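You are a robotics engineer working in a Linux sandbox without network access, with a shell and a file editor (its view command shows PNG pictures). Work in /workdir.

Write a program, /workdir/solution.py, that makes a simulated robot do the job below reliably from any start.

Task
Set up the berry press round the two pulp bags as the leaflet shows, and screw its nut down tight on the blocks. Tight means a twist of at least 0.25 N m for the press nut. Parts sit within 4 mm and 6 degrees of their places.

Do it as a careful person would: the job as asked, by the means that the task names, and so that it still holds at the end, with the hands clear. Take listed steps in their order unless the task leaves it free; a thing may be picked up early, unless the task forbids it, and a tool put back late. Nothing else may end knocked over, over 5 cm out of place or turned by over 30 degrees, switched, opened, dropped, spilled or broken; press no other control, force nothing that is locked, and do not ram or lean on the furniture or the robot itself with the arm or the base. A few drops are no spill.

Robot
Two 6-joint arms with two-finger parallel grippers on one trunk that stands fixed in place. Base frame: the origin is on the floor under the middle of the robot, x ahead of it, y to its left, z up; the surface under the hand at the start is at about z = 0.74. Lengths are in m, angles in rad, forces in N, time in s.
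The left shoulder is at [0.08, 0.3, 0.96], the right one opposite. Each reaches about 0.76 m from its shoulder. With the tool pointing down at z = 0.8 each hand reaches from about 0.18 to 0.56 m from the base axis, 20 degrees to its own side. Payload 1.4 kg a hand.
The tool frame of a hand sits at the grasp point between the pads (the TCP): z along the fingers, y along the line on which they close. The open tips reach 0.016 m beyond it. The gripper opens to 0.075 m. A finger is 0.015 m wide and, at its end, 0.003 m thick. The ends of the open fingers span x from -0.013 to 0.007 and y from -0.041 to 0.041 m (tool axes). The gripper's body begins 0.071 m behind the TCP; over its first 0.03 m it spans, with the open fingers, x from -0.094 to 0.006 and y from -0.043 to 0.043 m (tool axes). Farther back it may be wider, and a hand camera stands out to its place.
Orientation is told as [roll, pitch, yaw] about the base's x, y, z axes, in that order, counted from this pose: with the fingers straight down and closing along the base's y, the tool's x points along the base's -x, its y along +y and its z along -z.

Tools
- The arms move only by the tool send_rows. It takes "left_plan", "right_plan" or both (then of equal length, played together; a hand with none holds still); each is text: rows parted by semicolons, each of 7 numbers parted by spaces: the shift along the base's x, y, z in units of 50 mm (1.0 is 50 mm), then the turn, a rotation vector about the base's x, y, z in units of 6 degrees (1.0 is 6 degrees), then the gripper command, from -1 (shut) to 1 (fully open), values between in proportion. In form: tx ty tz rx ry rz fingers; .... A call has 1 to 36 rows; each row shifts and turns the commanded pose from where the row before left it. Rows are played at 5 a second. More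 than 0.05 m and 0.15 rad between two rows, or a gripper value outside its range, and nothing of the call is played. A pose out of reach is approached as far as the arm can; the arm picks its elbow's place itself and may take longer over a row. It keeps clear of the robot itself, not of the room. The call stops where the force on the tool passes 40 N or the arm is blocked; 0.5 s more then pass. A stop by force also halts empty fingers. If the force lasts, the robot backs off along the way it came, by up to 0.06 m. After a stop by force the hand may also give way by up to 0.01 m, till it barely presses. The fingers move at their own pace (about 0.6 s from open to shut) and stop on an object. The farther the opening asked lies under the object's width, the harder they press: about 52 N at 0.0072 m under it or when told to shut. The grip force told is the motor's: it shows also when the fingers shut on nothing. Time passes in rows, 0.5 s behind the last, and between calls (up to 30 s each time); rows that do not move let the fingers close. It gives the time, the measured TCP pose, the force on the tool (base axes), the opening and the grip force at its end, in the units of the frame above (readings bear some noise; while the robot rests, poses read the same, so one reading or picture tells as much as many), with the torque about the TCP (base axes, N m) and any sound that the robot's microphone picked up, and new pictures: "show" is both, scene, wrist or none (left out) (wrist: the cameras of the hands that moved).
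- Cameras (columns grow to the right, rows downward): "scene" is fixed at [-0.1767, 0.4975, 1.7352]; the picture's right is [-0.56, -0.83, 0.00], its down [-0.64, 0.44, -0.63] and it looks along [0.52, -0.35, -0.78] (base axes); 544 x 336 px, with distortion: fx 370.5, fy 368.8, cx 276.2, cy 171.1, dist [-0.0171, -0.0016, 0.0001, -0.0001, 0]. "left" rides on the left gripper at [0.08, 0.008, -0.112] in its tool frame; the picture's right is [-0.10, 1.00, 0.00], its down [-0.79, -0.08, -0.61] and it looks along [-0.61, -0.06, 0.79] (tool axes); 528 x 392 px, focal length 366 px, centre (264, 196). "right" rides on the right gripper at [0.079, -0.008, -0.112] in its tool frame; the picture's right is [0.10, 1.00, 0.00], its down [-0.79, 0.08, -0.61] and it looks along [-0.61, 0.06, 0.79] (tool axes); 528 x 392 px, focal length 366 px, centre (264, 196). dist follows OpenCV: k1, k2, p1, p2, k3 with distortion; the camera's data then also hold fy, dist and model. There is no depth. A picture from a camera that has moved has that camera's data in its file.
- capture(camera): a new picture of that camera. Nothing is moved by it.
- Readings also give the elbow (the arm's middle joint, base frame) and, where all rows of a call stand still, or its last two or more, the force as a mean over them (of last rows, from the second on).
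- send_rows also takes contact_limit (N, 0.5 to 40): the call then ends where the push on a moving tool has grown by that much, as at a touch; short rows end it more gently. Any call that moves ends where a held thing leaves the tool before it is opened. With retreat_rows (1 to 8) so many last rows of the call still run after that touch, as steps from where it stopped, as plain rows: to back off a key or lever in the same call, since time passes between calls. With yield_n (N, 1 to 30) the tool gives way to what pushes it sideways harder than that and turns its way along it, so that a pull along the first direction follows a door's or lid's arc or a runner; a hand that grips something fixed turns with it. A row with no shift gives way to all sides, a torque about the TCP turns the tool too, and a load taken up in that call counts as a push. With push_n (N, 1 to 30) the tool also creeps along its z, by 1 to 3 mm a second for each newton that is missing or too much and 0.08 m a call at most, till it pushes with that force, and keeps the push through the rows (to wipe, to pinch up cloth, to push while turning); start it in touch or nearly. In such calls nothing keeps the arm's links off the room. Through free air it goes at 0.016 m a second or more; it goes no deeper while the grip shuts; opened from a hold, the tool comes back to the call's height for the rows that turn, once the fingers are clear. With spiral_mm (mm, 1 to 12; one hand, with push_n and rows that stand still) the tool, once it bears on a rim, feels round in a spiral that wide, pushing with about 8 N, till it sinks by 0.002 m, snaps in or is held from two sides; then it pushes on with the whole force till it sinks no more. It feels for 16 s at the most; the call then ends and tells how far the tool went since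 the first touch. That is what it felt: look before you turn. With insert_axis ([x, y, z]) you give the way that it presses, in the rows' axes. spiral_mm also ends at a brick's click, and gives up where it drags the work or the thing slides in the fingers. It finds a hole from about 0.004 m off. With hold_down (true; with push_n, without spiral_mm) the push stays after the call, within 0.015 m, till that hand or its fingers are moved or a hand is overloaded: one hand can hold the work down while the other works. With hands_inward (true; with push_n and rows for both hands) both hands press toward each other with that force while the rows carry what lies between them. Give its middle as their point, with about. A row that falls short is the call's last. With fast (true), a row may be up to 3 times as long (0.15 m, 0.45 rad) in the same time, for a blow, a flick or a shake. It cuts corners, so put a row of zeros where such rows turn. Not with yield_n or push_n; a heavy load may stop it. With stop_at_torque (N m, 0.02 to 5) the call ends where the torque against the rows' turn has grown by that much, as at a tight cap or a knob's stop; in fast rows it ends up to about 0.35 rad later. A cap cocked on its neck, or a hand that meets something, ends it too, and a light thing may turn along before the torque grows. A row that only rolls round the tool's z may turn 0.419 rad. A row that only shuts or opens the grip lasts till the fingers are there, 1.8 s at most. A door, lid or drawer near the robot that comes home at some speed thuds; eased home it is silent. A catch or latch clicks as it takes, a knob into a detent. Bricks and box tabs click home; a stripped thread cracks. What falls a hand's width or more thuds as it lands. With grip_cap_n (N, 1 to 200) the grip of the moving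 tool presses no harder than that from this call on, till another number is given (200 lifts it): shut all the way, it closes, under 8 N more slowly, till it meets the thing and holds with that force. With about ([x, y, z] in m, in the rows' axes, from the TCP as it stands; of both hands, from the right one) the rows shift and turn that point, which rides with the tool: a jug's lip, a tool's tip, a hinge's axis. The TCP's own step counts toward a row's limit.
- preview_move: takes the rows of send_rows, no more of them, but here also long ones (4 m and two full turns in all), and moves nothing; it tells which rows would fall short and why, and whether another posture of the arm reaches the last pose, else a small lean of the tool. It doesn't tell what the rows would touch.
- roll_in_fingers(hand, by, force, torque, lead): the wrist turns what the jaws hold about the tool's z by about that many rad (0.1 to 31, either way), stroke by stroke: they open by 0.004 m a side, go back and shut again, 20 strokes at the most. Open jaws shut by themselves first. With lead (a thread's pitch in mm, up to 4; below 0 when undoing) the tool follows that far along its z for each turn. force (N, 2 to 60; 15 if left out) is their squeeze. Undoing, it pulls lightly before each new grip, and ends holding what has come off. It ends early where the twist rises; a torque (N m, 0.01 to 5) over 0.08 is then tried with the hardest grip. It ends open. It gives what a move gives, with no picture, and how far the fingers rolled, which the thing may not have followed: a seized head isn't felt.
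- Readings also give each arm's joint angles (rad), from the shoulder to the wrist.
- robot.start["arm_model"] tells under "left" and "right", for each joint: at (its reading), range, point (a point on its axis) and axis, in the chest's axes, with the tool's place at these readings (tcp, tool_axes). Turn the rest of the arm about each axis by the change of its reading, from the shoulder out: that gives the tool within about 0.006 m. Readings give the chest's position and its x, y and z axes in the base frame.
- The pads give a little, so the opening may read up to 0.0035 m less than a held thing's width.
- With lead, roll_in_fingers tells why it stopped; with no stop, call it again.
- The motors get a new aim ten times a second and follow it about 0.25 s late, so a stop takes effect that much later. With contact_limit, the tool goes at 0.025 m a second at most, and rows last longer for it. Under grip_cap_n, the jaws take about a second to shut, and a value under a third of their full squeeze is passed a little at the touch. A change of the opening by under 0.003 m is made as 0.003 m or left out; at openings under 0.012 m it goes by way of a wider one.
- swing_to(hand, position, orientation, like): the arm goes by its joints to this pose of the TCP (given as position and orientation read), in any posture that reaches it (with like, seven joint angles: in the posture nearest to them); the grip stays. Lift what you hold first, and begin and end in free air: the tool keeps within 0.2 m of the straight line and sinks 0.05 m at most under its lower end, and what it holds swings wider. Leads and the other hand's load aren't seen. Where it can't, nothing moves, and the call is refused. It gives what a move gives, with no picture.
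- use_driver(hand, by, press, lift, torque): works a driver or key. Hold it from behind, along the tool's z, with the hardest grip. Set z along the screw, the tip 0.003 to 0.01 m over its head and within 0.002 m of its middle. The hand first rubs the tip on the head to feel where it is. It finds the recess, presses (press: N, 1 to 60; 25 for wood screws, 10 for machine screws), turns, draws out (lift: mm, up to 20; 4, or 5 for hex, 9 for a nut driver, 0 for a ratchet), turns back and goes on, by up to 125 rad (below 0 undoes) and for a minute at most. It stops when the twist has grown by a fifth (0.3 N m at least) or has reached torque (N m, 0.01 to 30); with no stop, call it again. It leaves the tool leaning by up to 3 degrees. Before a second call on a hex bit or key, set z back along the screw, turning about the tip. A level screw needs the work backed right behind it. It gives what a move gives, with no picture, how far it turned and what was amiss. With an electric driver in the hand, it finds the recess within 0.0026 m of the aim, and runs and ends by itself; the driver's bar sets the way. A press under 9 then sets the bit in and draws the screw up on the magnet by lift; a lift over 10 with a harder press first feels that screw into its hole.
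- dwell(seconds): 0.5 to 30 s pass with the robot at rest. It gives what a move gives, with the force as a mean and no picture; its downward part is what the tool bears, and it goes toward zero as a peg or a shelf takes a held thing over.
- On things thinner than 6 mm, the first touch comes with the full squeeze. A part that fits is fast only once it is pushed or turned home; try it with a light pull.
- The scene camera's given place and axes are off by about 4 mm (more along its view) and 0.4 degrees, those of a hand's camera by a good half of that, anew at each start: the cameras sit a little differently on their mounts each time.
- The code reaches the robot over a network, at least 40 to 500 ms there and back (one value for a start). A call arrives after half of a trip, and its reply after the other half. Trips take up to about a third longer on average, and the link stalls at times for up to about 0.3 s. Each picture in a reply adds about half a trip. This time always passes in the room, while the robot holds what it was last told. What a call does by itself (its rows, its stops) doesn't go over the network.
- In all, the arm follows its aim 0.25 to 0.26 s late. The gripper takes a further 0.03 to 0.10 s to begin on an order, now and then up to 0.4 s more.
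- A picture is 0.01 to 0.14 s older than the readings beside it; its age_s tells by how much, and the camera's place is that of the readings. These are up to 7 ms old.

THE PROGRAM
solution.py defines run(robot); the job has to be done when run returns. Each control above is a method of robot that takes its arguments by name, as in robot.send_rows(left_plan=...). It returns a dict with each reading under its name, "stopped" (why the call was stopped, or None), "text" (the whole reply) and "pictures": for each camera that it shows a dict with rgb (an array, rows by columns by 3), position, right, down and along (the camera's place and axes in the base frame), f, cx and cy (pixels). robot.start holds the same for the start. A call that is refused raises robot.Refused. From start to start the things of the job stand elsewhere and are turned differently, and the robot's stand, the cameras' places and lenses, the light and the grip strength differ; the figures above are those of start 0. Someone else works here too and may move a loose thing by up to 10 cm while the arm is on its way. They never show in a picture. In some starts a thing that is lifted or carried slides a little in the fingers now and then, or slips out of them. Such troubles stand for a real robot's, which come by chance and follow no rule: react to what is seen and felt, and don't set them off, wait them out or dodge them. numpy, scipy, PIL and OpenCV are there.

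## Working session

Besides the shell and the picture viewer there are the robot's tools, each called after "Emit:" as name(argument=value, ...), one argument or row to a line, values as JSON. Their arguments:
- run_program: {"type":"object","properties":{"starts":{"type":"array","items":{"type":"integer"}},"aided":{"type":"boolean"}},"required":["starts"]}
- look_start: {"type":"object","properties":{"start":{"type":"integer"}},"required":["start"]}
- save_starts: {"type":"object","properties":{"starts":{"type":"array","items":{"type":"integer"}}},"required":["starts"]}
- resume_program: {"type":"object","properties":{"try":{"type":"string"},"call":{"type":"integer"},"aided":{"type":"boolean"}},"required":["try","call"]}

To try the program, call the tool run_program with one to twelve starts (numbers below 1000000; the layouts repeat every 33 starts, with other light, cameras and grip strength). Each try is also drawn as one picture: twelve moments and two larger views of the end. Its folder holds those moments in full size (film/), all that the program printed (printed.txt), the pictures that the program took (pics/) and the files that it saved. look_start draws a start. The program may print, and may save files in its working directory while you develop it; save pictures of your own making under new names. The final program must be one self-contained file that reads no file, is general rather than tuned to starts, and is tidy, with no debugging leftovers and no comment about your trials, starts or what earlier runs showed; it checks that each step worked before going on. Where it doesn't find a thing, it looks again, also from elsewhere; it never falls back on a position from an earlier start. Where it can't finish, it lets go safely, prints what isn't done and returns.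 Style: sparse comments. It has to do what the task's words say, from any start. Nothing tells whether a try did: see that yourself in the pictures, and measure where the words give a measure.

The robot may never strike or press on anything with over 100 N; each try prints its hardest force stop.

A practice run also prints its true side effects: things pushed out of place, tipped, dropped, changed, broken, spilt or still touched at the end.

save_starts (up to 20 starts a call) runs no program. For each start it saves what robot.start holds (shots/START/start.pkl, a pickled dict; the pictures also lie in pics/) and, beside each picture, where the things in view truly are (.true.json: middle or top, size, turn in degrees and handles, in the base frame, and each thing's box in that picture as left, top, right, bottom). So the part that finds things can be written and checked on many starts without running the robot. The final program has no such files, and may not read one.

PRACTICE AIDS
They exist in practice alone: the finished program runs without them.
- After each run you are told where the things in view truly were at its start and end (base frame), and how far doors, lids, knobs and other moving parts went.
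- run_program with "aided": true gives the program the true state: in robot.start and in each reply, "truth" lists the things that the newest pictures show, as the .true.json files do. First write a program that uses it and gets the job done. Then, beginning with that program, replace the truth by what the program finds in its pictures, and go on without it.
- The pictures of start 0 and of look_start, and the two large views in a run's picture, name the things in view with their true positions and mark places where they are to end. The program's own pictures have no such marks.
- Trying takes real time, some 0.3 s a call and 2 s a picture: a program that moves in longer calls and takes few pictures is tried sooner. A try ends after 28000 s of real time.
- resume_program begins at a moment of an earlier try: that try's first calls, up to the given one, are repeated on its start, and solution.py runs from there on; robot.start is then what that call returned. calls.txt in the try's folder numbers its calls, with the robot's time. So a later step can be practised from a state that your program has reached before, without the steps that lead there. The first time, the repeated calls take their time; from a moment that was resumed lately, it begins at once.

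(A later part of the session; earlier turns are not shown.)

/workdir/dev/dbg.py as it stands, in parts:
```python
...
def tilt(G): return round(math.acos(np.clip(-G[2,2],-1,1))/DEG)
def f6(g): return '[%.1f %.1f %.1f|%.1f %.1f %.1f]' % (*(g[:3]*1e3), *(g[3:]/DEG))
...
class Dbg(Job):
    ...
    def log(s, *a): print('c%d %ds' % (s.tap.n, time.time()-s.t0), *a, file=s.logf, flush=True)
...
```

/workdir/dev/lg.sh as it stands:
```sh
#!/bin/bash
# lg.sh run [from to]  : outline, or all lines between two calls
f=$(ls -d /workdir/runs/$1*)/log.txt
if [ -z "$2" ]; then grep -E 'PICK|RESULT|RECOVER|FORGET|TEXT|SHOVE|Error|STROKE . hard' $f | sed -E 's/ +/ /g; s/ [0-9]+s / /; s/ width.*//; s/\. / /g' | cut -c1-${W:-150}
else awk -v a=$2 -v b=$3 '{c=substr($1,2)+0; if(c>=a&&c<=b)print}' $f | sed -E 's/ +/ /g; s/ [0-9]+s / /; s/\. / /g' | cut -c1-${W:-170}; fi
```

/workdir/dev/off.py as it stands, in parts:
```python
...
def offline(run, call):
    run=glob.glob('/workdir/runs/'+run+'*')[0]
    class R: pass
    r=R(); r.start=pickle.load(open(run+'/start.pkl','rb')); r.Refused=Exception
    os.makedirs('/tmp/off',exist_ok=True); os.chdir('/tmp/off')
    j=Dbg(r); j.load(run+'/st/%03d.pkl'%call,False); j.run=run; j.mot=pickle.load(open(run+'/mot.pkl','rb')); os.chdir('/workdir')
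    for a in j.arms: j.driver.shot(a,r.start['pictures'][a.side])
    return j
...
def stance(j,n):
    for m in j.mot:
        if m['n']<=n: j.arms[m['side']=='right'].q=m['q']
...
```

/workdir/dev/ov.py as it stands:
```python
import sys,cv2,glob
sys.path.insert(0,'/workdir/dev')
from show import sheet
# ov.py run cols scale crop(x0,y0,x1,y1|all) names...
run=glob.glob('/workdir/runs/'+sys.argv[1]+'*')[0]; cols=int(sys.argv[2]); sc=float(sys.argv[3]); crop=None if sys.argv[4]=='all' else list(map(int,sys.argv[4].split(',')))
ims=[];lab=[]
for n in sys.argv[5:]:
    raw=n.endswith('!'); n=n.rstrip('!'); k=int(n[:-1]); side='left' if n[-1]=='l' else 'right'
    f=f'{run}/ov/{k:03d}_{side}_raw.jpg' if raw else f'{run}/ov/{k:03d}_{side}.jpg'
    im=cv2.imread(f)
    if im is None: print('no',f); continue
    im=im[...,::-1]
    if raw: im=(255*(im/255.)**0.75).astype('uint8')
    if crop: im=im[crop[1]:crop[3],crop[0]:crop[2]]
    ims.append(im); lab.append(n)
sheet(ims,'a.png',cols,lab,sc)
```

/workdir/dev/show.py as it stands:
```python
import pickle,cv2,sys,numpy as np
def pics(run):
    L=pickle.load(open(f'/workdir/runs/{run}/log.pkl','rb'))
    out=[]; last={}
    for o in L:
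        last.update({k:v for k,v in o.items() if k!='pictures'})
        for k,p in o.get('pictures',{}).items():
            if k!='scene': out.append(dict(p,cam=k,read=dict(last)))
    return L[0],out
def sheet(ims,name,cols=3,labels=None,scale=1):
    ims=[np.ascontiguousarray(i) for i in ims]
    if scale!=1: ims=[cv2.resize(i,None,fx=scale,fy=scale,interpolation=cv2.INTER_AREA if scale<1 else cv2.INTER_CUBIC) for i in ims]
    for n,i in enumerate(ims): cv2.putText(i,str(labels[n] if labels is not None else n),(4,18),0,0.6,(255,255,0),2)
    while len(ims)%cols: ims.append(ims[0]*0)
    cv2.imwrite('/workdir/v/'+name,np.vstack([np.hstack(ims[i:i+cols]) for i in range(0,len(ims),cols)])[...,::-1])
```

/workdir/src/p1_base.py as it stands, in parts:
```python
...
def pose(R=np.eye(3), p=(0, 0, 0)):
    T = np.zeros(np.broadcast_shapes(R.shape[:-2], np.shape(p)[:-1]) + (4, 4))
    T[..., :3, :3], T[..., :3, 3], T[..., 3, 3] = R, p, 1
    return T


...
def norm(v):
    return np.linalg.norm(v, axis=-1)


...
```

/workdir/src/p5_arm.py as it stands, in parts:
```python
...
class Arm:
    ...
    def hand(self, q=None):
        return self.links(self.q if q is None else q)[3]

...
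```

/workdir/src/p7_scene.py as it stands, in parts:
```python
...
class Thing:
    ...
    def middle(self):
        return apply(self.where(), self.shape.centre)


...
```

```bash
cd /workdir && W=150 dev/lg.sh 036_start144 30 42 | grep -v trial | head -24; ls runs/036_start144/ov | grep -v raw | sed -n 1,40p | tr '\n' ' '
```

```text
c30 move l 4 [0.4 0.7 0.1|0.1 0.3 -0.4] F [-0 2 -1.] op 48.8
c31 see lr bag n208 e0.51 c0.82 [0.1 -0.0 0.0|-0.0 0.2 0.0] 
c31 see lr bag n210 e0.50 c0.82 [0.2 0.1 0.5|-0.2 0.9 -0.0] 
c32 move l 4 [0.2 0.8 0.1|0.2 0.0 -0.3] F [ 2 -3 -2.] op 48.8
c33 move l 4 [-1.5 0.0 0.5|0.2 -0.0 0.0] F [-4 7 -2.] op 48.8
c34 see lr bag n215 e0.51 c0.81 [0.0 -0.0 0.1|-0.1 -0.0 -0.0] 
c34 see lr bag n215 e0.50 c0.81 [0.1 0.1 0.6|-0.2 0.2 0.0] 
c34 see lr bag n204 e0.41 c0.83 [2.4 0.0 5.8|-1.4 4.1 1.3] 
c35 move l 4 [0.0 1.3 0.1|0.2 -0.1 0.3] F [ 1 -1 -1.] op 48.8
c36 move l 4 [-0.9 0.4 0.1|0.2 -0.1 0.1] F [-4 7 -2.] op 48.8
c36 let go [0.0 0.0 0.0|0.2 -0.1 0.0]
c37 move l 1 [-0.4 -0.2 -1.2|-0.1 -0.2 -0.0] F [ 4 -4 2.] op 48.8
c39 move l 4 [1.0 -0.1 -2.2|-0.0 0.0 -0.0] F [ 1 -1 -4.] op 58.0
c40 see lr bag n208 e0.68 c0.89 [-5.9 -0.8 -0.6|0.5 0.1 -2.8] 
c41 move l 2 [0.8 -1.4 0.2|-0.2 -0.4 0.1] F [-3 5 -0.] op 0.0
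c41 see l bag n118 e0.71 c0.93 [-2.5 0.1 0.6|0.4 0.0 -1.7] 
c42 move r 1 [1.8 -0.6 -1.3|-0.1 -0.4 0.1] F [-8 0 -1.] op 0.0
c42 see r bag n112 e0.69 c0.91 [0.9 0.0 -1.2|1.2 -0.2 0.2] 
c42 RESULT bag [-9.4 -0.3 -1.2|2.2 -0.0 -4.3] misfit 1.74
c42 PICK bag(485,-84,816 y85 l2) left grip [34 34 42.] tilt 49 width 47.2
020_left.jpg 020_right.jpg 021_left.jpg 023_left.jpg 026_left.jpg 027_left.jpg 029_left.jpg 029_right.jpg 031_left.jpg 031_right.jpg 034_left.jpg 034_right.jpg 040_left.jpg 040_right.jpg 041_left.jpg 042_right.jpg 044_left.jpg 046_left.jpg 049_left.jpg 050_left.jpg 052_left.jpg 052_right.jpg 054_left.jpg 054_right.jpg 059_left.jpg 059_right.jpg 063_left.jpg 063_right.jpg 064_left.jpg 065_right.jpg 067_right.jpg 081_left.jpg 081_right.jpg 083_right.jpg 084_right.jpg 086_right.jpg 087_right.jpg 089_left.jpg 089_right.jpg 091_left.jpg 
```

```bash
cd /workdir && python3 dev/ov.py 036_start144 3 0.95 all 23l 26l 34l 34r 40r 40l
```

```text
(no output)
```

View /workdir/v/a.png

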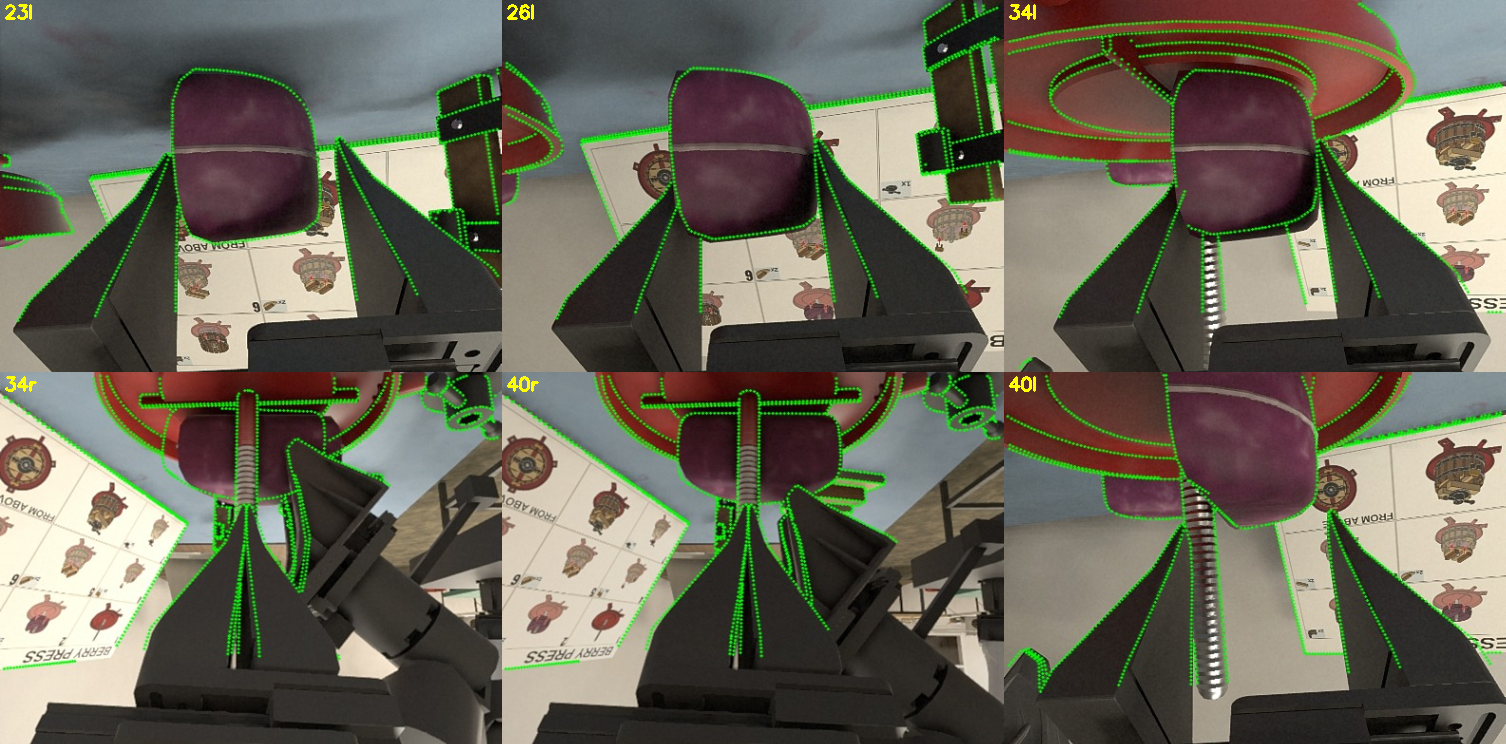

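```bash
cd /workdir && export OMP_NUM_THREADS=1 OPENBLAS_NUM_THREADS=1 && cat > dev/t18.py <<'E'
exec(open('/workdir/dev/off.py').read())
import re
kind=sys.argv[1]
def carries(run,kind):
    L=open(run+'/log.txt').read().split('\n'); out=[]; cur=None
    for l in L:
        m=re.match(r'c(\d+) \d+s +(.*)',l)
        if not m: continue
        n,t=int(m[1]),m[2]
        if t.startswith('PICK '):
            cur=None
            g=re.match(r'PICK %s\(.*\) (\w+) grip \[(.*)\] tilt (\d+) width ([\d.]+)'%kind,t)
            if g: cur=dict(pick=n,side=g[1],p=np.array(g[2].split(),float),tilt=int(g[3]),width=float(g[4]),sees=[])
        elif cur and t.startswith('RECOVER'): cur=None
        elif cur and t.startswith('see'): cur['sees'].append((n,t.split()[1]))
        elif cur and t.startswith('move '+cur['side'][0]) and 'go' not in cur: cur['op']=float(t.split()[-1])
        elif cur and t.startswith('let go'): cur['go']=n
        elif cur and t.startswith('RESULT'): cur['end']=n; cur['res']=t; out.append(cur); cur=None
    return out
if __name__=='__main__':
  for run in sorted(sum([glob.glob('/workdir/runs/%s*'%a) for a in sys.argv[2:]],[])):
    for c in carries(run,kind):
        name=os.path.basename(run)
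        try: j0=offline(name,c['pick']); j=offline(name,c['end'])
        except Exception as e: continue
        arm=j.arms[c['side']=='right']; stance(j,c['go']); H=arm.hand()
        t=min(j.scene.of(kind),key=lambda t:norm(t.middle()-H[:3,3]))
        G=GRIPS[kind].T; held=inv(t.T)@H
        ok=(norm(G[:,:3,3]*1e3-c['p'])<1.5)&(np.abs(np.array([tilt(g) for g in G])-c['tilt'])<1)
        if not ok.any(): continue
        G=G[ok][np.argmin(norm(gap(G[ok],held)[:,3:]))]
        B=H@inv(G); at=pose(p=G[:3,3])
        d=gap(pose(),inv(B@at)@t.T@at)
        print(name[:3],name[9:],c['side'][0],c['p'].astype(int),c['tilt'],'z',np.round(G[:3,2],1),'dw %.1f'%(c['op']-c['width']),f6(d),flush=True)
E
python3 dev/t18.py bag 035 036 | sed -E 's/ +/ /g' | sort -k4,7
```

```text
036 132 r [ 34 -34 42] 49 z [ 0. 0.8 -0.7] dw 0.7 [0.7 2.9 -0.2|-3.9 1.2 3.0]
036 134 r [ 34 -34 42] 49 z [ 0. 0.8 -0.7] dw 1.9 [1.2 -0.3 3.1|-2.8 2.2 -0.6]
036 136 r [ 34 -34 42] 49 z [ 0. 0.8 -0.7] dw 1.9 [2.0 0.9 0.4|-2.8 1.2 -0.4]
036 142 l [ 34 -34 42] 49 z [ 0. 0.8 -0.7] dw 0.5 [1.9 -0.1 -1.8|0.1 2.4 0.6]
036 144 r [ 34 -34 42] 49 z [ 0. 0.8 -0.7] dw 1.6 [1.5 1.1 -0.5|0.7 2.5 -0.7]
036 153 l [ 34 -34 42] 49 z [ 0. 0.8 -0.7] dw 0.4 [1.6 3.1 1.5|-1.9 2.2 1.9]
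036 154 l [ 34 -34 42] 49 z [ 0. 0.8 -0.7] dw 0.5 [3.2 2.0 1.9|-3.0 2.3 3.0]
036 158 l [ 34 -34 42] 49 z [ 0. 0.8 -0.7] dw 1.8 [-0.5 2.5 3.2|-1.5 1.6 -0.6]
036 158 l [ 34 -34 42] 49 z [ 0. 0.8 -0.7] dw 2.1 [-3.4 -1.9 -3.2|-0.3 0.1 -0.0]
036 164 r [ 34 -34 42] 49 z [ 0. 0.8 -0.7] dw 0.7 [0.5 2.0 -1.1|-1.2 0.5 1.0]
035 130 l [ 34 -34 50] 49 z [ 0. 0.8 -0.7] dw 1.3 [0.4 1.0 -0.2|-1.2 1.3 0.4]
035 137 l [ 34 -34 50] 49 z [ 0. 0.8 -0.7] dw 1.8 [-2.8 -1.5 0.3|-1.1 1.8 -0.1]
035 99 l [ 34 -34 50] 49 z [ 0. 0.8 -0.7] dw 2.5 [0.4 -0.3 1.4|-0.8 1.0 -0.5]
035 129 l [ 34 -34 59] 49 z [ 0. 0.8 -0.7] dw -2.7 [2.9 4.8 -1.1|-6.9 3.2 4.4]
035 129 r [ 34 -34 59] 49 z [ 0. 0.8 -0.7] dw -3.4 [5.3 6.6 -5.0|-14.3 6.7 5.0]
035 140 l [ 34 -34 59] 49 z [ 0. 0.8 -0.7] dw -0.1 [0.3 1.8 -0.9|-5.8 1.7 -0.5]
035 101 r [ 34 -34 60] 42 z [ 0. 0.7 -0.7] dw -1.4 [2.2 3.1 0.4|-2.0 3.0 2.4]
035 138 l [ 34 -34 60] 42 z [ 0. 0.7 -0.7] dw -1.8 [3.1 1.0 -2.2|-3.9 3.5 4.5]
035 141 l [ 34 -34 60] 42 z [ 0. 0.7 -0.7] dw -0.7 [0.7 -0.9 -0.2|-3.0 2.5 3.6]
036 142 r [ 34 -35 40] 63 z [ 0. 0.9 -0.5] dw 2.2 [0.3 -3.3 -1.1|-1.4 -0.6 1.5]
036 158 l [ 35 -26 42] 49 z [ 0. 0.8 -0.7] dw 0.3 [-0.8 1.2 -1.8|-1.1 0.3 -0.3]
036 159 r [ 35 -26 42] 49 z [ 0. 0.8 -0.7] dw 0.3 [0.6 -0.8 -3.1|-0.8 1.7 -0.3]
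036 176 l [ 35 -26 42] 49 z [ 0. 0.8 -0.7] dw 0.3 [0.3 -0.0 -2.1|-1.9 1.0 -0.4]
035 102 l [ 35 -26 50] 49 z [ 0. 0.8 -0.7] dw -0.1 [0.9 3.3 0.5|-2.8 0.1 2.0]
035 131 r [ 35 -26 50] 49 z [ 0. 0.8 -0.7] dw 0.6 [1.8 1.5 -0.7|-0.3 1.6 -0.9]
035 137 r [ 35 -26 50] 49 z [ 0. 0.8 -0.7] dw 0.6 [-0.2 0.5 0.1|-1.0 1.4 -0.6]
035 143 l [ 35 -26 50] 49 z [ 0. 0.8 -0.7] dw 0.0 [2.2 1.4 1.5|-2.0 1.4 -0.5]
036 134 r [ 35 -26 50] 49 z [ 0. 0.8 -0.7] dw 0.3 [1.6 1.6 2.2|-0.1 2.3 0.1]
036 139 l [ 35 -26 50] 49 z [ 0. 0.8 -0.7] dw 0.1 [1.0 -2.3 -0.1|-2.1 1.4 -3.3]
035 133 r [ 35 -26 59] 49 z [ 0. 0.8 -0.7] dw -0.3 [1.0 1.8 1.4|-0.9 0.7 1.4]
036 158 r [ 36 -11 58] 56 z [ 0. 0.8 -0.6] dw -0.6 [-0.8 0.8 0.7|0.7 -0.1 0.2]
035 130 r [ 36 -14 59] 49 z [ 0. -0.8 -0.7] dw -1.3 [0.5 -1.8 3.8|1.0 -0.3 -0.4]
036 132 l [34 34 42] 49 z [ 0. -0.8 -0.7] dw 1.8 [1.0 0.7 -0.3|0.8 1.7 0.0]
036 134 l [34 34 42] 49 z [ 0. -0.8 -0.7] dw 2.0 [1.9 -1.5 -1.4|1.0 -0.2 0.4]
036 136 r [34 34 42] 49 z [ 0. -0.8 -0.7] dw 0.2 [0.8 -2.5 -0.1|0.2 1.1 0.0]
036 139 r [34 34 42] 49 z [ 0. -0.8 -0.7] dw 2.1 [-0.4 -0.3 -0.8|0.1 1.0 0.9]
036 142 l [34 34 42] 49 z [ 0. -0.8 -0.7] dw 1.6 [0.7 0.1 -2.0|0.2 0.8 -0.2]
036 144 l [34 34 42] 49 z [ 0. -0.8 -0.7] dw 1.6 [-1.3 -0.1 -1.4|1.7 -1.6 -1.1]
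036 144 l [34 34 42] 49 z [ 0. -0.8 -0.7] dw 2.0 [3.1 1.7 -2.8|1.4 1.3 -0.8]
036 153 r [34 34 42] 49 z [ 0. -0.8 -0.7] dw -0.5 [3.1 -4.4 -0.8|1.9 1.3 -4.3]
036 159 l [34 34 42] 49 z [ 0. -0.8 -0.7] dw 2.4 [-0.5 1.4 -1.1|0.6 0.4 0.3]
036 176 l [34 34 42] 49 z [ 0. -0.8 -0.7] dw 1.8 [-0.3 0.9 -1.6|1.2 0.4 -0.5]
035 101 l [34 34 50] 49 z [ 0. -0.8 -0.7] dw 1.7 [-0.1 -0.3 0.9|0.3 -0.4 0.2]
035 129 l [34 34 50] 49 z [ 0. -0.8 -0.7] dw 1.8 [0.3 0.2 0.7|0.4 0.2 -0.6]
035 131 l [34 34 50] 49 z [ 0. -0.8 -0.7] dw 1.2 [1.4 -2.0 -0.7|1.2 0.1 -0.4]
035 133 l [34 34 50] 49 z [ 0. -0.8 -0.7] dw 2.1 [0.1 1.6 -0.2|0.5 0.4 -1.0]
035 137 l [34 34 50] 49 z [ 0. -0.8 -0.7] dw 2.0 [-0.6 -0.4 0.3|1.1 0.3 -0.1]
035 138 l [34 34 50] 49 z [ 0. -0.8 -0.7] dw 0.8 [1.5 -4.2 0.9|4.7 2.0 -3.2]
035 140 l [34 34 50] 49 z [ 0. -0.8 -0.7] dw 2.6 [-1.4 0.8 1.3|2.3 0.4 -2.5]
035 143 l [34 34 50] 49 z [ 0. -0.8 -0.7] dw 1.9 [0.3 -0.1 -1.1|0.5 0.2 0.1]
035 141 l [34 34 60] 42 z [ 0. -0.7 -0.7] dw -1.3 [2.5 -3.3 2.6|2.8 3.1 -3.6]
035 99 l [34 34 60] 42 z [ 0. -0.7 -0.7] dw -3.1 [3.7 -6.3 -1.2|9.9 7.2 -6.5]
036 142 l [34 34 61] 28 z [ 0. -0.5 -0.9] dw -0.5 [-1.0 -0.9 1.9|1.3 -0.9 -0.8]
036 132 l [34 35 44] 28 z [ 0. -0.5 -0.9] dw 1.1 [-0.4 -1.3 0.7|1.6 0.5 0.5]
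035 102 r [34 35 49] 56 z [ 0. -0.8 -0.6] dw 2.3 [0.3 1.3 3.1|0.0 0.5 -0.6]
036 154 r [35 17 42] 0 z [ 0. 0. -1.] dw -1.1 [-0.4 3.7 -28.2|2.8 -1.3 -2.4]
036 139 r [35 26 42] 49 z [ 0. -0.8 -0.7] dw -0.1 [-0.1 -1.5 -1.6|4.3 -0.0 -3.2]
036 154 l [35 26 42] 49 z [ 0. -0.8 -0.7] dw 0.4 [-2.1 -0.1 -4.3|1.9 1.1 -0.7]
035 130 r [35 26 50] 49 z [ 0. -0.8 -0.7] dw 0.5 [-0.5 0.2 -0.3|-1.1 0.9 3.8]
036 158 l [35 26 50] 49 z [ 0. -0.8 -0.7] dw 0.3 [1.8 -1.7 -0.5|0.7 1.4 0.2]
036 164 l [35 26 50] 49 z [ 0. -0.8 -0.7] dw -0.3 [1.7 -2.3 -1.6|0.9 0.5 -0.1]
036 164 l [35 26 50] 49 z [ 0. -0.8 -0.7] dw -0.3 [3.3 1.2 -1.0|4.3 1.2 -1.2]
035 99 l [35 27 60] 14 z [ 0. -0.2 -1. ] dw -0.5 [-1.1 -1.4 1.2|1.9 -0.2 -0.3]
036 144 r [36 -2 43] 35 z [ 0. 0.6 -0.8] dw -0.4 [0.3 2.3 0.6|-2.1 -0.8 0.4]
035 137 r [36 -2 51] 35 z [ 0. 0.6 -0.8] dw -0.4 [0.7 1.0 1.9|-0.7 0.3 -0.2]
036 142 r [36 -4 44] 21 z [ 0. 0.4 -0.9] dw -0.3 [0.8 1.5 0.3|-0.1 1.3 -0.6]
035 102 l [36 -4 52] 21 z [ 0. 0.4 -0.9] dw -0.2 [-0.2 2.4 -0.3|-2.3 0.6 0.5]
035 137 l [36 -4 52] 21 z [ 0. 0.4 -0.9] dw -0.3 [0.7 0.7 -1.2|-2.2 1.6 -0.2]
036 136 l [36 -4 52] 21 z [ 0. -0.4 -0.9] dw -0.3 [0.3 -1.5 1.1|0.6 -0.0 0.2]
036 139 l [36 -6 43] 7 z [ 0. 0.1 -1. ] dw -0.3 [2.5 -0.3 -0.0|-0.5 0.4 -0.5]
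035 99 r [36 14 60] 42 z [ 0. 0.7 -0.7] dw -1.8 [0.9 4.0 1.7|-2.4 1.5 -0.5]
036 176 r [36 2 43] 42 z [ 0. -0.7 -0.7] dw -0.5 [0.7 -1.9 -1.8|2.9 0.2 -0.5]
036 142 r [36 2 43] 7 z [ 0. 0.1 -1. ] dw -0.3 [0.1 3.1 0.1|-4.2 2.9 0.7]
036 159 r [36 2 51] 42 z [ 0. -0.7 -0.7] dw -0.1 [-1.0 -1.0 -0.2|-0.0 0.2 0.4]
035 140 r [36 22 51] 7 z [ 0. -0.1 -1. ] dw -0.8 [0.9 -2.3 -0.1|2.1 0.9 -0.2]
035 138 l [36 3 51] 14 z [ 0. 0.2 -1. ] dw -0.5 [0.3 1.4 -1.8|-2.9 1.0 0.5]
036 142 r [36 3 58] 56 z [ 0. -0.8 -0.6] dw -0.5 [0.5 0.9 3.0|0.2 1.8 1.0]
035 143 r [36 4 52] 21 z [ 0. -0.4 -0.9] dw -0.5 [3.3 0.1 -1.5|1.0 -0.7 -0.2]
036 134 r [36 6 43] 7 z [ 0. -0.1 -1. ] dw -0.3 [0.2 -1.1 3.9|2.4 0.9 -0.1]
035 101 r [36 6 51] 7 z [ 0. -0.1 -1. ] dw -0.3 [0.4 -0.9 1.9|1.3 0.7 0.0]
```

```bash
cd /workdir && cat src/p7_scene.py
```

```text
# ---------------------------------------------------------------- keeping track

STANDING = spread((6, 6, 0.3), (0.3, 0.3, 6))
FITTED = spread((5, 5, 0.3), (0.3, 0.3, 2.5))
TUMBLED = spread((6, 6, 3), (4, 4, 6))
MODEL_ERROR = dict(bag=spread(0.5, 0.8), leaflet=spread(3, 1), press=spread(0.25, 0.12), half=spread(0.25, 0.2),
                   finger=spread(0.5, 0.4), staple=spread(0.2, 0.6))


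class Thing:
    """A thing's pose is in the base frame, or in the tool frame while an arm holds it."""

    def __init__(self, kind, T, slot):
        self.kind, self.shape, self.T, self.slot = kind, SHAPES[kind], T, slot
        self.holder, self.side, self.tries = None, None, 0

    def where(self, q=None):
        return self.holder.hand(q) @ self.T if self.holder else self.T

    def middle(self):
        return apply(self.where(), self.shape.centre)


class Fit:
    """How well a thing's model sits on a picture: edge points tried, share of them matched, share of its own colour."""

    def __init__(self, count=0, edges=0.0, colour=0.0):
        self.count, self.edges, self.colour = count, edges, colour
        self.good = count >= 15 and edges > 0.36 and colour > 0.4
        self.gone = count >= 25 and colour < 0.25
        self.bad = self.gone or count >= 25 and edges < 0.25


def pooled(fits):
    """One Fit for several pictures. It is good if any of them is."""
    counts = np.array([fit.count for fit in fits])
    total = Fit(counts.sum(), *np.average([(fit.edges, fit.colour) for fit in fits], 0, counts)) if counts.any() else Fit()
    if any(fit.good for fit in fits):
        total.good, total.gone, total.bad = True, False, False
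    return total


class Scene:
    def __init__(self, arms):
        self.arms, self.things = arms, []
        self.slots = {arm: slice(42 * i, 42 * i + 42) for i, arm in enumerate(arms)}
        self.P = np.diag(np.tile(CALIBRATION_SPREAD, 2) ** 2)
        self.posture = {arm: arm.q for arm in arms}
        self.table = None

    def of(self, kind):
        return [t for t in self.things if t.kind == kind]

    def add(self, kind, T, cov):
        self.things.append(Thing(kind, T, slice(len(self.P), len(self.P) + 6)))
        self.P = block_diag(self.P, cov)
        return self.things[-1]

    def put(self, thing, T, cov, holder=None):
        thing.T, thing.holder = T, holder
        self.P[thing.slot], self.P[:, thing.slot] = 0, 0
        self.loosen(thing, cov)

    def loosen(self, thing, cov):
        self.P[thing.slot, thing.slot] += cov

    def state(self):
        return self.P.copy(), [(t, t.T) for t in self.things], [a.calibration for a in self.arms], dict(self.posture)

    def restore(self, state, step=None):
        P, things, calibrations, posture = state
        step = np.zeros(len(P)) if step is None else step
        self.P, self.things, self.posture = P.copy(), [t for t, _ in things], dict(posture)
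        for thing, T in things:
            thing.T = nudged(T, step[thing.slot])
        for arm, c in zip(self.arms, calibrations):
            arm.calibration = c + step[self.slots[arm]]

    def age(self, shot):
        """The part of an arm's error that no calibration explains fades as the arm moves."""
        for arm, (q, _) in shot.stance.items():
            keep = math.exp(-np.abs(q - self.posture[arm]).max() / 0.5 - 0.01)
            drift = np.arange(len(self.P))[self.slots[arm]][DRIFT]
            self.P[drift] *= keep
            self.P[:, drift] *= keep
            self.P[drift, drift] += (1 - keep ** 2) * CALIBRATION_SPREAD[DRIFT] ** 2
            arm.calibration = np.r_[arm.calibration[:DRIFT.start], keep * arm.calibration[DRIFT]]
            self.posture[arm] = q

    def render(self, shot):
        shot.eye = shot.arm.eye(shot.stance[shot.arm][0])
        bodies = [(t.shape, t.where(shot.stance[t.holder][0] if t.holder else None)) for t in self.things]
        bodies += shot.arm.bodies(*shot.stance[shot.arm])[:3] + [SHELF]
        bodies += [body for arm in self.arms if arm is not shot.arm for body in arm.bodies(*shot.stance[arm])]
        return Render(shot.view, shot.eye, bodies)

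    def sensitivity(self, arm, q, frame):
        """The pose of an arm's hand or camera, and its twist for each unit of the state."""
        T = frame(np.tile(q, (43, 1)), arm.calibration + np.vstack([np.zeros(42), np.eye(42) * 1e-5]))
        A = np.zeros((6, len(self.P)))
        A[:, self.slots[arm]] = gap(T[0], T[1:]).T * 1e5
        return T[0], A

    def evidence(self, shot, render, wanted):
        """For each wanted thing and finger in view: its edge points, and how they move with the state."""
        eye, camera = self.sensitivity(shot.arm, shot.stance[shot.arm][0], shot.arm.eye)
        hands = {a: self.sensitivity(a, q, lambda q, c: a.links(q, c)[3]) for a, (q, _) in shot.stance.items()}
        for k, thing in enumerate(self.things + ["finger_a", "finger_b"]):
            edge = render.edges(k) if thing in wanted else None
            if edge is None or len(edge["points"]) < 8:
                continue
            finger, (shape, T) = isinstance(thing, str), render.things[k]
            holder, origin = shot.arm if finger else thing.holder, apply(T, shape.centre)
            M = -carried(origin - eye[:3, 3]) @ camera
            axes = np.eye(6)
            if holder:
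                hand, twist = hands[holder]
                M += carried(origin - hand[:3, 3]) @ twist
                axes = block_diag(hand[:3, :3], hand[:3, :3])
            if not finger:
                M[:, thing.slot] += carried(origin - T[:3, 3]) @ axes
            W = apply(T, edge["points"])
            C, n = apply(inv(eye), W), edge["normal"]
            g = (np.c_[n, -(n * C[:, :2]).sum(1) / C[:, 2]] * shot.view.f / C[:, 2:]) @ eye[:3, :3].T
            depth = np.r_[origin - eye[:3, 3], 0, 0, 0] * max(0.004, 0.3 * MM / shape.radius)
            error = MODEL_ERROR.get("finger" if finger else thing.kind, spread(0.25, 0.35)) + np.outer(depth, depth)
            yield dict(thing=thing, index=k, edge=edge, pix=shot.view.project(C), M=M, error=error,
                       J=np.c_[g, np.cross(W - origin, g)], blur=np.maximum(0.8, 0.3 * MM * shot.view.f / C[:, 2]))

    def solve(self, items, step, rounds):
        """Annealed least squares on the edge matches. Returns the step from the prior state, and the new covariance."""
        M = np.vstack([item["M"] for item in items])
        C = M @ self.P @ M.T + block_diag(*[item["error"] for item in items])
        prior = -M @ step
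        z = np.zeros(len(M))
        for share in np.linspace(0, 1, rounds):
            H, b = [], []
            for item, twist in zip(items, z.reshape(-1, 6)):
                J, (strength, offset) = item["J"], item["matches"]
                width = np.maximum(item["blur"], item["reach"] * 0.55 * 0.22 ** share)
                w = strength * np.exp(-0.5 * ((offset - (J @ twist)[:, None]) / width[:, None]) ** 2)
                total = w.sum(1)
                item["matched"] = total / (total + 0.15)
                weight = 0.3 * item["matched"] / width ** 2
                H.append(J.T @ (J * weight[:, None]))
                b.append(J.T @ (weight * (w * offset).sum(1) / (total + 1e-9)))
            H = block_diag(*H)
            gain = np.linalg.inv(np.eye(len(M)) + H @ C)
            y = gain @ (np.concatenate(b) - H @ prior)
            z = prior + C @ y
        PM = self.P @ M.T
        P = self.P - PM @ gain @ H @ PM.T
        return PM @ y, (P + P.T) / 2

    def observe(self, shot, wanted=None):
        """Updates the state from one picture. Returns a Fit for each thing."""
        self.age(shot)
        wanted = self.things + ["finger_a", "finger_b"] * (not shot.arm.load) if wanted is None else wanted
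        prior, step, reaches, fits = self.state(), np.zeros(len(self.P)), {}, {t: Fit() for t in self.things}
        for _ in range(5):
            render = self.render(shot)
            items = list(self.evidence(shot, render, wanted))
            if not items:
                self.restore(prior)
                return fits
            for item in items:
                C = item["M"] @ self.P @ item["M"].T + item["error"]
                doubt = math.sqrt(((item["J"] @ C) * item["J"]).sum(1).mean())
                last = reaches.get(item["thing"])
                item["reach"] = reaches[item["thing"]] = int(np.clip(last / 2.2 if last else 2.5 * doubt + 3, 4, 48))
                item["matches"] = shot.view.matches(item["pix"], item["edge"], item["reach"])
            before = step
            step, P = self.solve(items, before, 6)
            if max(item["reach"] for item in items) <= 5:
                break
            self.restore(prior, step)
        owner, stuff = render.thing[render.face], np.minimum(render.stuff[render.face], UNSEEN)
        colour = np.take_along_axis(shot.view.chance, stuff[..., None], 2)[..., 0]
        for item in items:
            own = colour[(owner == item["index"]) & (stuff != UNSEEN)]
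            fits[item["thing"]] = Fit(len(item["pix"]), item["matched"].mean(), own.mean() if len(own) else 1.0)
        misfits = [item["thing"] for item in items if item["matched"].mean() < 0.28]
        if misfits:
            self.restore(prior)
            return {**self.observe(shot, [t for t in wanted if t not in misfits]), **{t: fits[t] for t in misfits}}
        self.restore(prior, step)
        self.P, shot.eye = P, shot.arm.eye(shot.stance[shot.arm][0])
        return fits
```

```bash
cd /workdir && export OMP_NUM_THREADS=1 OPENBLAS_NUM_THREADS=1 && cat src/p2_mesh.py | sed -n 1,169p; cat src/p4_view.py; sed -n 75,108p src/p3_shapes.py; cat dev/lib.py
```

```text
# ---------------------------------------------------------------- meshes

BLUE, RED, PURPLE, WOOD, BRASS, DARK, WHITE, UNSEEN, STEEL = range(9)


def prism(outline, z0, z1):
    return np.array([[(x, y, z) for x, y in outline] for z in (z0, z1)], float)


def box(x0, x1, y0, y1, z0, z1):
    return prism([(x0, y0), (x1, y0), (x1, y1), (x0, y1)], z0, z1)


def lathe(profile, n):
    a = np.arange(n) * 2 * math.pi / n
    return np.array([np.c_[r * np.cos(a), r * np.sin(a), np.full(n, z)] for r, z in profile])


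def moved(rings, p=(0, 0, 0), degrees=(0, 0, 0)):
    return rings @ rot(np.multiply(degrees, DEG)).T + p


class Shape:
    """A mesh made of solids; each solid is a stack of closed rings (in mm) and a material."""

    def __init__(self, solids):
        verts, quads, edges, owner, stuff, first = [], [], [], [], [], [0]
        for k, (rings, material) in enumerate(solids):
            rings = np.concatenate([rings[:1] * 0 + rings[0].mean(0), rings, rings[:1] * 0 + rings[-1].mean(0)]) * MM
            m, n = rings.shape[:2]
            v = np.arange(m * n).reshape(m, n)
            w = np.roll(v, -1, 1)
            q = np.stack([v[:-1], w[:-1], w[1:], v[1:]], -1).reshape(-1, 4)
            P = rings.reshape(-1, 3)[q]
            if (np.cross(P[:, 2] - P[:, 0], P[:, 3] - P[:, 1]) * P.mean(1)).sum() < 0:
                q = q[:, ::-1]
            f = v[:-1] + first[-1]
            v0 = sum(map(len, verts))
            edges += [np.stack([v[1:-1] + v0, w[1:-1] + v0, f[:-1], f[1:]], -1).reshape(-1, 4),
                      np.stack([v[1:-2] + v0, v[2:-1] + v0, f[1:-1], np.roll(f, 1, 1)[1:-1]], -1).reshape(-1, 4)]
            verts.append(rings.reshape(-1, 3))
            quads.append(q + v0)
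            owner += [k] * len(q)
            stuff += [material] * len(q)
            first.append(first[-1] + len(q))
        self.verts, self.quads, self.edges = np.vstack(verts), np.vstack(quads), np.vstack(edges)
        self.owner, self.stuff, self.first = np.array(owner), np.array(stuff), first
        P = self.verts[self.quads]
        self.cross = np.cross(P[:, 2] - P[:, 0], P[:, 3] - P[:, 1])
        self.normals, self.middles = unit(self.cross), P.mean(1)
        self.sharp = (self.normals[self.edges[:, 2]] * self.normals[self.edges[:, 3]]).sum(1) < 0.6
        self.lo, self.hi = self.verts.min(0), self.verts.max(0)
        self.centre = (self.lo + self.hi) / 2
        self.radius = norm(self.verts - self.centre).max()
        self.balance = 0.75 * np.average(self.middles, 0, (self.cross * self.middles).sum(1))
        self.clouds, self.tree = {}, None
        corners = self.verts[self.edges[self.sharp, :2]]
        step = max(4 * MM, self.radius / 16)
        line = np.vstack([np.linspace(a, b, int(3 * norm(b - a) / step) + 2) for a, b in corners])
        line = line[np.unique(np.floor(line / step), axis=0, return_index=True)[1]]
        self.probes = np.vstack([line, self.cloud(self.radius / 5)[0]])

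    def cloud(self, step):
        """Evenly spread surface points, with their normals and materials."""
        if step not in self.clouds:
            rng = np.random.default_rng(0)
            area = norm(self.cross) / 2
            f = rng.choice(len(area), int(8 * area.sum() / step ** 2) + 50, p=area / area.sum())
            s, t = rng.random((2, len(f), 1))
            a, b, c, d = self.verts[self.quads[f]].transpose(1, 0, 2)
            P = (a * (1 - s) + b * s) * (1 - t) + (d * (1 - s) + c * s) * t
            cell = np.c_[np.floor(P / step), np.round(self.normals[f] * 0.7)]
            keep = np.unique(cell, axis=0, return_index=True)[1]
            self.clouds[step] = P[keep], self.normals[f[keep]], self.stuff[f[keep]]
        return self.clouds[step]

    def distance(self, P, far):
        if self.tree is None:
            self.tree = cKDTree(self.cloud(max(1.2 * MM, self.radius / 70))[0], balanced_tree=False)
        d = np.full(P.shape[:-1], far)
        near = ((P > self.lo - far) & (P < self.hi + far)).all(-1)
        d[near] = np.minimum(self.tree.query(P[near], eps=0.1, distance_upper_bound=far)[0], far)
        return d


class Render:
    """What a camera sees of some (shape, pose) pairs: a face per pixel, and the visible edges."""

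    def __init__(self, view, eye, things):
        self.view, self.things = view, things
        h, w = view.size
        self.face = np.full((h, w), -1, np.int32)
        self.near = np.zeros((h, w), np.float32)
        self.seen, planes, stuff, thing, solid, base = {}, [], [], [], [], 0
        us, vs = (np.arange(w, dtype=np.float32) - view.cx) / view.f, (np.arange(h, dtype=np.float32) - view.cy) / view.f
        for k, (shape, T) in enumerate(things):
            M = inv(eye) @ T
            c = apply(M, shape.centre)
            if (abs(c[0]) - c[2] * w / 2 / view.f > 1.3 * shape.radius
                    or abs(c[1]) - c[2] * h / 2 / view.f > 1.2 * shape.radius):
                continue
            V, N, C = apply(M, shape.verts), shape.normals @ M[:3, :3].T, apply(M, shape.middles)
            offset = (N * C).sum(1)
            front = offset < -1e-7
            plane = (N / np.where(front, offset, -1.0)[:, None]).astype(np.float32)
            pix = np.clip(view.project(V), -3000, 3000)[shape.quads]
            drawn = (front & (V[shape.quads, 2].min(1) > 0.008) & (pix.max(1) > 0).all(1) & (pix.min(1) < (w, h)).all(1))
            for a, b in zip(shape.first, shape.first[1:]):
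                fs = a + np.flatnonzero(drawn[a:b])
                if not len(fs):
                    continue
                fs = fs[np.argsort(-norm(C[fs]))]
                x0, y0 = np.maximum(pix[fs].min((0, 1)), 0).astype(int)
                x1, y1 = np.minimum(pix[fs].max((0, 1)) + 2, (w, h)).astype(int)
                ids = np.full((y1 - y0, x1 - x0), -1, np.int32)
                for f, poly in zip(fs.tolist(), np.round((pix[fs] - (x0, y0)) * 8).astype(np.int32)):
                    cv2.fillConvexPoly(ids, poly, f, 8, 3)
                near = plane[ids, 0] * us[x0:x1] + plane[ids, 1] * vs[y0:y1, None] + plane[ids, 2]
                near = np.minimum(near, 1 / V[shape.quads[fs], 2].min())
                win = (ids >= 0) & (near > self.near[y0:y1, x0:x1])
                self.near[y0:y1, x0:x1][win] = near[win]
                self.face[y0:y1, x0:x1][win] = ids[win] + base
            self.seen[k] = V, C, front, base
            planes.append(plane)
            stuff.append(shape.stuff)
            thing.append(np.full(len(N), k))
            solid.append(shape.owner + base)
            base += len(N)
        self.planes = np.vstack(planes + [np.zeros((1, 3))])
        self.stuff = np.concatenate(stuff + [[BLUE]])
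        self.thing = np.concatenate(thing + [[-1]])
        self.solid = np.concatenate(solid + [[-1]])

    def at(self, pix):
        h, w = self.view.size
        return self.face[np.clip(np.round(pix[:, 1]).astype(int), 0, h - 1), np.clip(np.round(pix[:, 0]).astype(int), 0, w - 1)]

    def edges(self, k, step=4.0):
        """Points on thing k's visible edges: own coordinates, outward picture normals, materials within and without."""
        if k not in self.seen:
            return None
        shape, view = self.things[k][0], self.view
        V, C, front, base = self.seen[k]
        E = shape.edges
        fa, fb = front[E[:, 2]], front[E[:, 3]]
        E = E[((fa != fb) | (fa & shape.sharp)) & (V[E[:, :2], 2].min(1) > 0.02) & (shape.stuff[E[:, 2]] != UNSEEN)]
        A, B = view.project(V[E[:, 0]]), view.project(V[E[:, 1]])
        count = np.diff(np.floor(np.r_[0, np.cumsum(np.minimum(norm(B - A), 800))] / step)).astype(int)
        i = np.repeat(np.arange(len(E)), count)
        t = ((np.arange(len(i)) - np.repeat(np.cumsum(count) - count, count) + 0.5) / count[i])[:, None]
        E, along = E[i], unit(B - A)[i]
        P = V[E[:, 0]] * (1 - t) + V[E[:, 1]] * t
        pix = view.project(P)
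        own = np.where(front[E[:, 2]], E[:, 2], E[:, 3])
        n = along[:, ::-1] * (1, -1)
        n *= np.where(((view.project(C[own]) - pix) * n).sum(1) > 0, -1, 1)[:, None]
        inner, outer = self.at(pix - 1.8 * n), self.at(pix + 2.2 * n)
        ok = view.inside(pix, 3) & (self.solid[inner] == shape.owner[own] + base)
        for f in (np.where(self.solid[inner] == self.solid[outer], inner, -1), outer):
            ok &= (self.planes[f] * P).sum(1) * (1 - 0.005 / P[:, 2]) < 1
        ok &= self.stuff[outer] != UNSEEN
        if not ok.any():
            return None
        E, t = E[ok], t[ok]
        return dict(points=shape.verts[E[:, 0]] * (1 - t) + shape.verts[E[:, 1]] * t, normal=n[ok], ends=E[:, :2], t=t,
                    inner=shape.stuff[own[ok]], outer=self.stuff[outer[ok]], behind=self.thing[outer[ok]],
                    solid=shape.owner[own[ok]], rim=front[E[:, 2]] != front[E[:, 3]])


# ---------------------------------------------------------------- pictures

# material, log(R/G), log(B/G), log brightness against the table, and the three spreads
COLOURS = [
    (BLUE, -0.17, 0.14, -0.1, 0.05, 0.05, 0.5),
    (RED, 0.95, 0.0, -0.5, 0.28, 0.08, 0.6),
    (PURPLE, 0.6, 0.42, -0.6, 0.2, 0.13, 0.6),
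    (WOOD, 0.32, -0.4, -0.6, 0.09, 0.12, 0.6),
    (WOOD, 0.16, -0.33, 0.0, 0.06, 0.1, 0.5),
    (BRASS, 0.28, -1.15, -0.3, 0.12, 0.35, 0.6),
    (BRASS, 0.01, -0.38, 0.55, 0.06, 0.22, 0.2),
    (DARK, -0.02, 0.0, -1.3, 0.07, 0.07, 0.55),
    (WHITE, 0.02, -0.04, 0.2, 0.06, 0.07, 0.4),
]


def tones(rgb):
    c = np.log(rgb.astype(np.float32) + 8)
    return np.dstack([c[..., 0] - c[..., 1], c[..., 2] - c[..., 1], c.mean(2)])


def table_tone(rgb, last=None):
    """The table's colour and brightness. It is the bluest thing in the first picture."""
    t = tones(cv2.resize(rgb, None, fx=0.25, fy=0.25, interpolation=cv2.INTER_AREA)).reshape(-1, 3)
    t = t[t[:, 2] > 3.9]
    if last is None:
        last = np.median(t[np.argsort(t[:, 0] - t[:, 1])[:1500]], 0)
    t = t[(np.abs(t[:, :2] - last[:2]) < 0.09).all(1)]
    return np.r_[np.median(t[:, :2], 0), np.percentile(t[:, 2], 65)] if len(t) > 600 else last


def camera_pose(picture):
    u, _, vt = np.linalg.svd(np.array([picture[k] for k in ("right", "down", "along")], float).T)
    return pose(u @ vt, picture["position"])


class View:
    def __init__(self, picture, tone):
        self.rgb = picture["rgb"]
        self.size = self.rgb.shape[:2]
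        self.f, self.cx, self.cy = picture["f"], picture["cx"], picture["cy"]
        self.smooth = cv2.GaussianBlur(self.rgb.astype(np.float32), (0, 0), 0.7)
        t = tones(self.smooth) - np.float32(tone - (COLOURS[0][1], COLOURS[0][2], 0))
        like = np.zeros(self.size + (8,), np.float32)
        for m, *row in COLOURS:
            mean, spread = np.float32(row[:3]), np.float32(row[3:])
            d = (((t - mean) / spread) ** 2).sum(2)
            like[..., m] += (1 + d / 8) ** -5.5 / spread.prod()
        like[..., UNSEEN] = 0.01
        self.chance = like / like.sum(2, keepdims=True)

    def project(self, P):
        return P[..., :2] / np.maximum(P[..., 2:], 1e-3) * self.f + (self.cx, self.cy)

    def inside(self, pix, margin=0):
        return ((pix >= margin) & (pix < np.array(self.size[::-1]) - 1 - margin)).all(-1)

    def matches(self, pix, edge, reach):
        """For each edge point, the strengths and offsets of the three best picture edges along its normal."""
        s = np.arange(-reach - 4, reach + 5)
        at = (pix[:, None] + s[:, None] * edge["normal"][:, None]).astype(np.float32)
        sample = lambda img: cv2.remap(img, at, None, cv2.INTER_LINEAR, borderMode=cv2.BORDER_REPLICATE)
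        colour = sample(self.smooth)
        slope = norm(colour[:, 2:] - colour[:, :-2])[:, 2:-2]
        level = colour.mean(2)[:, 4:-4]
        chance = np.concatenate([sample(self.chance[..., :4]), sample(self.chance[..., 4:])], 2)
        own = chance[np.arange(len(pix)), :, np.minimum(edge["inner"], UNSEEN)]
        before, after = (own[:, :-8] + own[:, 1:-7] + own[:, 2:-6]) / 3, (own[:, 8:] + own[:, 7:-1] + own[:, 6:-2]) / 3
        a, b, c = slope[:, :-2], slope[:, 1:-1], slope[:, 2:]
        strength = np.clip((b / (level + 25) - 0.03) / 0.15, 0, 1) * ((b >= a) & (b > c))
        alike = (edge["inner"] == edge["outer"]) | (edge["inner"] == STEEL)
        steel = (edge["inner"] == STEEL)[:, None]
        strength *= np.where(alike[:, None], 0.6 * np.where(steel, 0.7, np.minimum(before, after) + 0.15 * before),
                             np.clip(1.3 * (before - after), 0, 1) + 0.15 * before)
        offset = s[4:-4] + np.clip(0.5 * (a - c) / np.minimum(a - 2 * b + c, -1e-3), -0.5, 0.5)
        strength *= self.inside(at[:, 4:-4], 1)
        best = np.argsort(-strength, 1)[:, :3]
        return np.take_along_axis(strength, best, 1), np.take_along_axis(offset, best, 1)



def finger_solids(sign):
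    rings = [(16, 7.5, -3, 0.2, 2), (6, 7.5, -12, 0, 4), (-12, 7.5, -25, 0.5, 7), (-40, 8, -52, 2.5, 18),
             (-53, 8.5, -74, 3.6, 23), (-62, 8.5, -92, 3.8, 23)]
    yield np.array([[(a, c, z), (a, d, z), (b, d, z), (b, c, z)] for z, a, b, c, d in rings]) * (1, sign, 1), DARK
    yield box(-92, 9, -36, 24, -72, -60) * (1, sign, 1), UNSEEN


def palm_solids():
    yield box(-94, 6, -44, 44, -88, -71), UNSEEN
    yield box(-92, -70, -16, 16, -112, -88), UNSEEN
    yield moved(lathe([(30, -192), (30, -88)], 12), (-44, 0, 0)), UNSEEN


def camera_solids(sign):
    yield moved(box(-16, 80, -4, 4, -126, -118), degrees=(0, 0, sign * 5)), UNSEEN
    yield moved(moved(box(-11, 11, -11, 11, -11, 11), degrees=(0, -37.7, 0)), (88, 0, -122), (0, 0, sign * 5.7)), UNSEEN


def wrist_solids():
    yield moved(lathe([(33, 30), (33, 90)], 12), degrees=(0, 90, 0)), UNSEEN
    yield box(-35, 50, -38, 38, 30, 105), UNSEEN


SHAPES = {name: Shape(solids) for name, solids in dict(
    press=press_solids(), bag=bag_solids(), half=half_solids(), board=board_solids(), staple=staple_solids(),
    nut=nut_solids(), block=[(box(-54.8, 54.8, -12.8, 12.8, 0.5, 25.8), WOOD)], holder=holder_solids(False),
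    loaded_holder=holder_solids(True), leaflet=leaflet_solids(),
    finger_a=finger_solids(1), finger_b=finger_solids(-1), palm=palm_solids(),
    left_camera=camera_solids(1), right_camera=camera_solids(-1), wrist=wrist_solids(),
    link=[(lathe([(42, -35), (42, 50), (34, 90), (34, 250)], 10), UNSEEN)],
    shelf=[(box(-80, 160, -430, 430, 830, 890), UNSEEN)]).items()}
SHELF = SHAPES["shelf"], pose()
import glob, pickle, json, sys, time
sys.path.insert(0,'/workdir/dev')
for _f in sorted(glob.glob('/workdir/src/p[0-9]*.py')): exec(compile(open(_f).read(),_f,'exec'))
from show import pics, sheet
np.set_printoptions(linewidth=200,precision=3,suppress=True)
def overlay(view, eye, things, scale=2, gamma=0.8, solid=False):
    r = Render(view, eye, things)
    im = cv2.resize((255 * (view.rgb / 255.) ** gamma).astype(np.uint8), None, fx=scale, fy=scale, interpolation=cv2.INTER_CUBIC)
    if solid:
        m=cv2.resize(r.solid[r.face].astype(np.float32),im.shape[1::-1],interpolation=cv2.INTER_NEAREST)
        im[cv2.morphologyEx(m,cv2.MORPH_GRADIENT,np.ones((2,2)))>0]=(255,255,0)
    for k, (s, T) in enumerate(things):
        e = r.edges(k, 4.0)
        if e is None: continue
        for u, v in view.project(apply(inv(eye) @ T, e['points'])):
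            cv2.circle(im, (int((u + .5) * scale * 8 - 4), int((v + .5) * scale * 8 - 4)), 7, (0, 255, 0), -1, cv2.LINE_AA, 3)
    return im
KIND={'pulp bag':'bag','basket half':'half','half-round board':'board','press block':'block','press nut':'nut','staple holder':'holder','brass staple':'staple','leaflet':'leaflet'}
class Fake:
    def __init__(s,start): s.start=start
def replay(run):
    L=pickle.load(open(f'/workdir/runs/{run}/log.pkl','rb')); d=Driver(Fake(L[0])); shots=[]; truth={}
    for o in L:
        for t in o.get('truth',[]): truth[t['name'],tuple(np.round(t['centre'],2))]=t
    sc=Scene(d.arms)
    for o in L[1:]:
        if 'left_position' in o:
            for a in d.arms: a.update(o)
        for a in d.arms:
            if a.side in o.get('pictures',{}): shots.append(d.shot(a,o['pictures'][a.side]))
    return d,sc,shots,[t for t in truth.values() if t['name'] in KIND]
def compare(sc,truth):
    out=[]
    for t in truth:
        k=KIND[t['name']]; c=np.array(t['centre']); S=[x for x in sc.things if x.kind.endswith(k)]
        if not S: out.append(k+' MISSING'); continue
        x=min(S,key=lambda x:norm(x.middle()[:2]-c[:2])); per=360 if k in('bag','half','board','leaflet') else 180
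        out.append('%s %s %.1f'%(k,((x.middle()-c)[:2]*1e3).round(1),(yaw_of(x.where())/DEG-t['yaw']+per/2)%per-per/2))
    return ' | '.join(out)
def picture(sc,shot,scale=1):
    r=sc.render(shot); return overlay(shot.view,shot.eye,r.things,scale)
```

```bash
cd /workdir && python3 - <<'E'
import cv2,numpy as np,sys
sys.path.insert(0,'dev')
from show import sheet
def g(run,n,crop,z):
    ims=[]
    for suf in ('_raw',''):
        im=cv2.imread(f'runs/{run}/ov/{n}{suf}.jpg')[...,::-1]; x0,y0,x1,y1=crop
        im=(255*(im[y0:y1,x0:x1]/255.)**0.6).astype('uint8'); ims.append(cv2.resize(im,(460,460),interpolation=cv2.INTER_CUBIC))
    return ims
a=g('036_start144','023_left',(150,50,370,270),2); b=g('036_start144','021_left',(150,0,370,220),2); c=g('036_start144','041_left',(150,0,390,240),2)
sheet([a[0],b[0],c[0],a[1],b[1],c[1]],'a.png',3,['23','21','41']*2,1)
E
```

```text
(no output)
```

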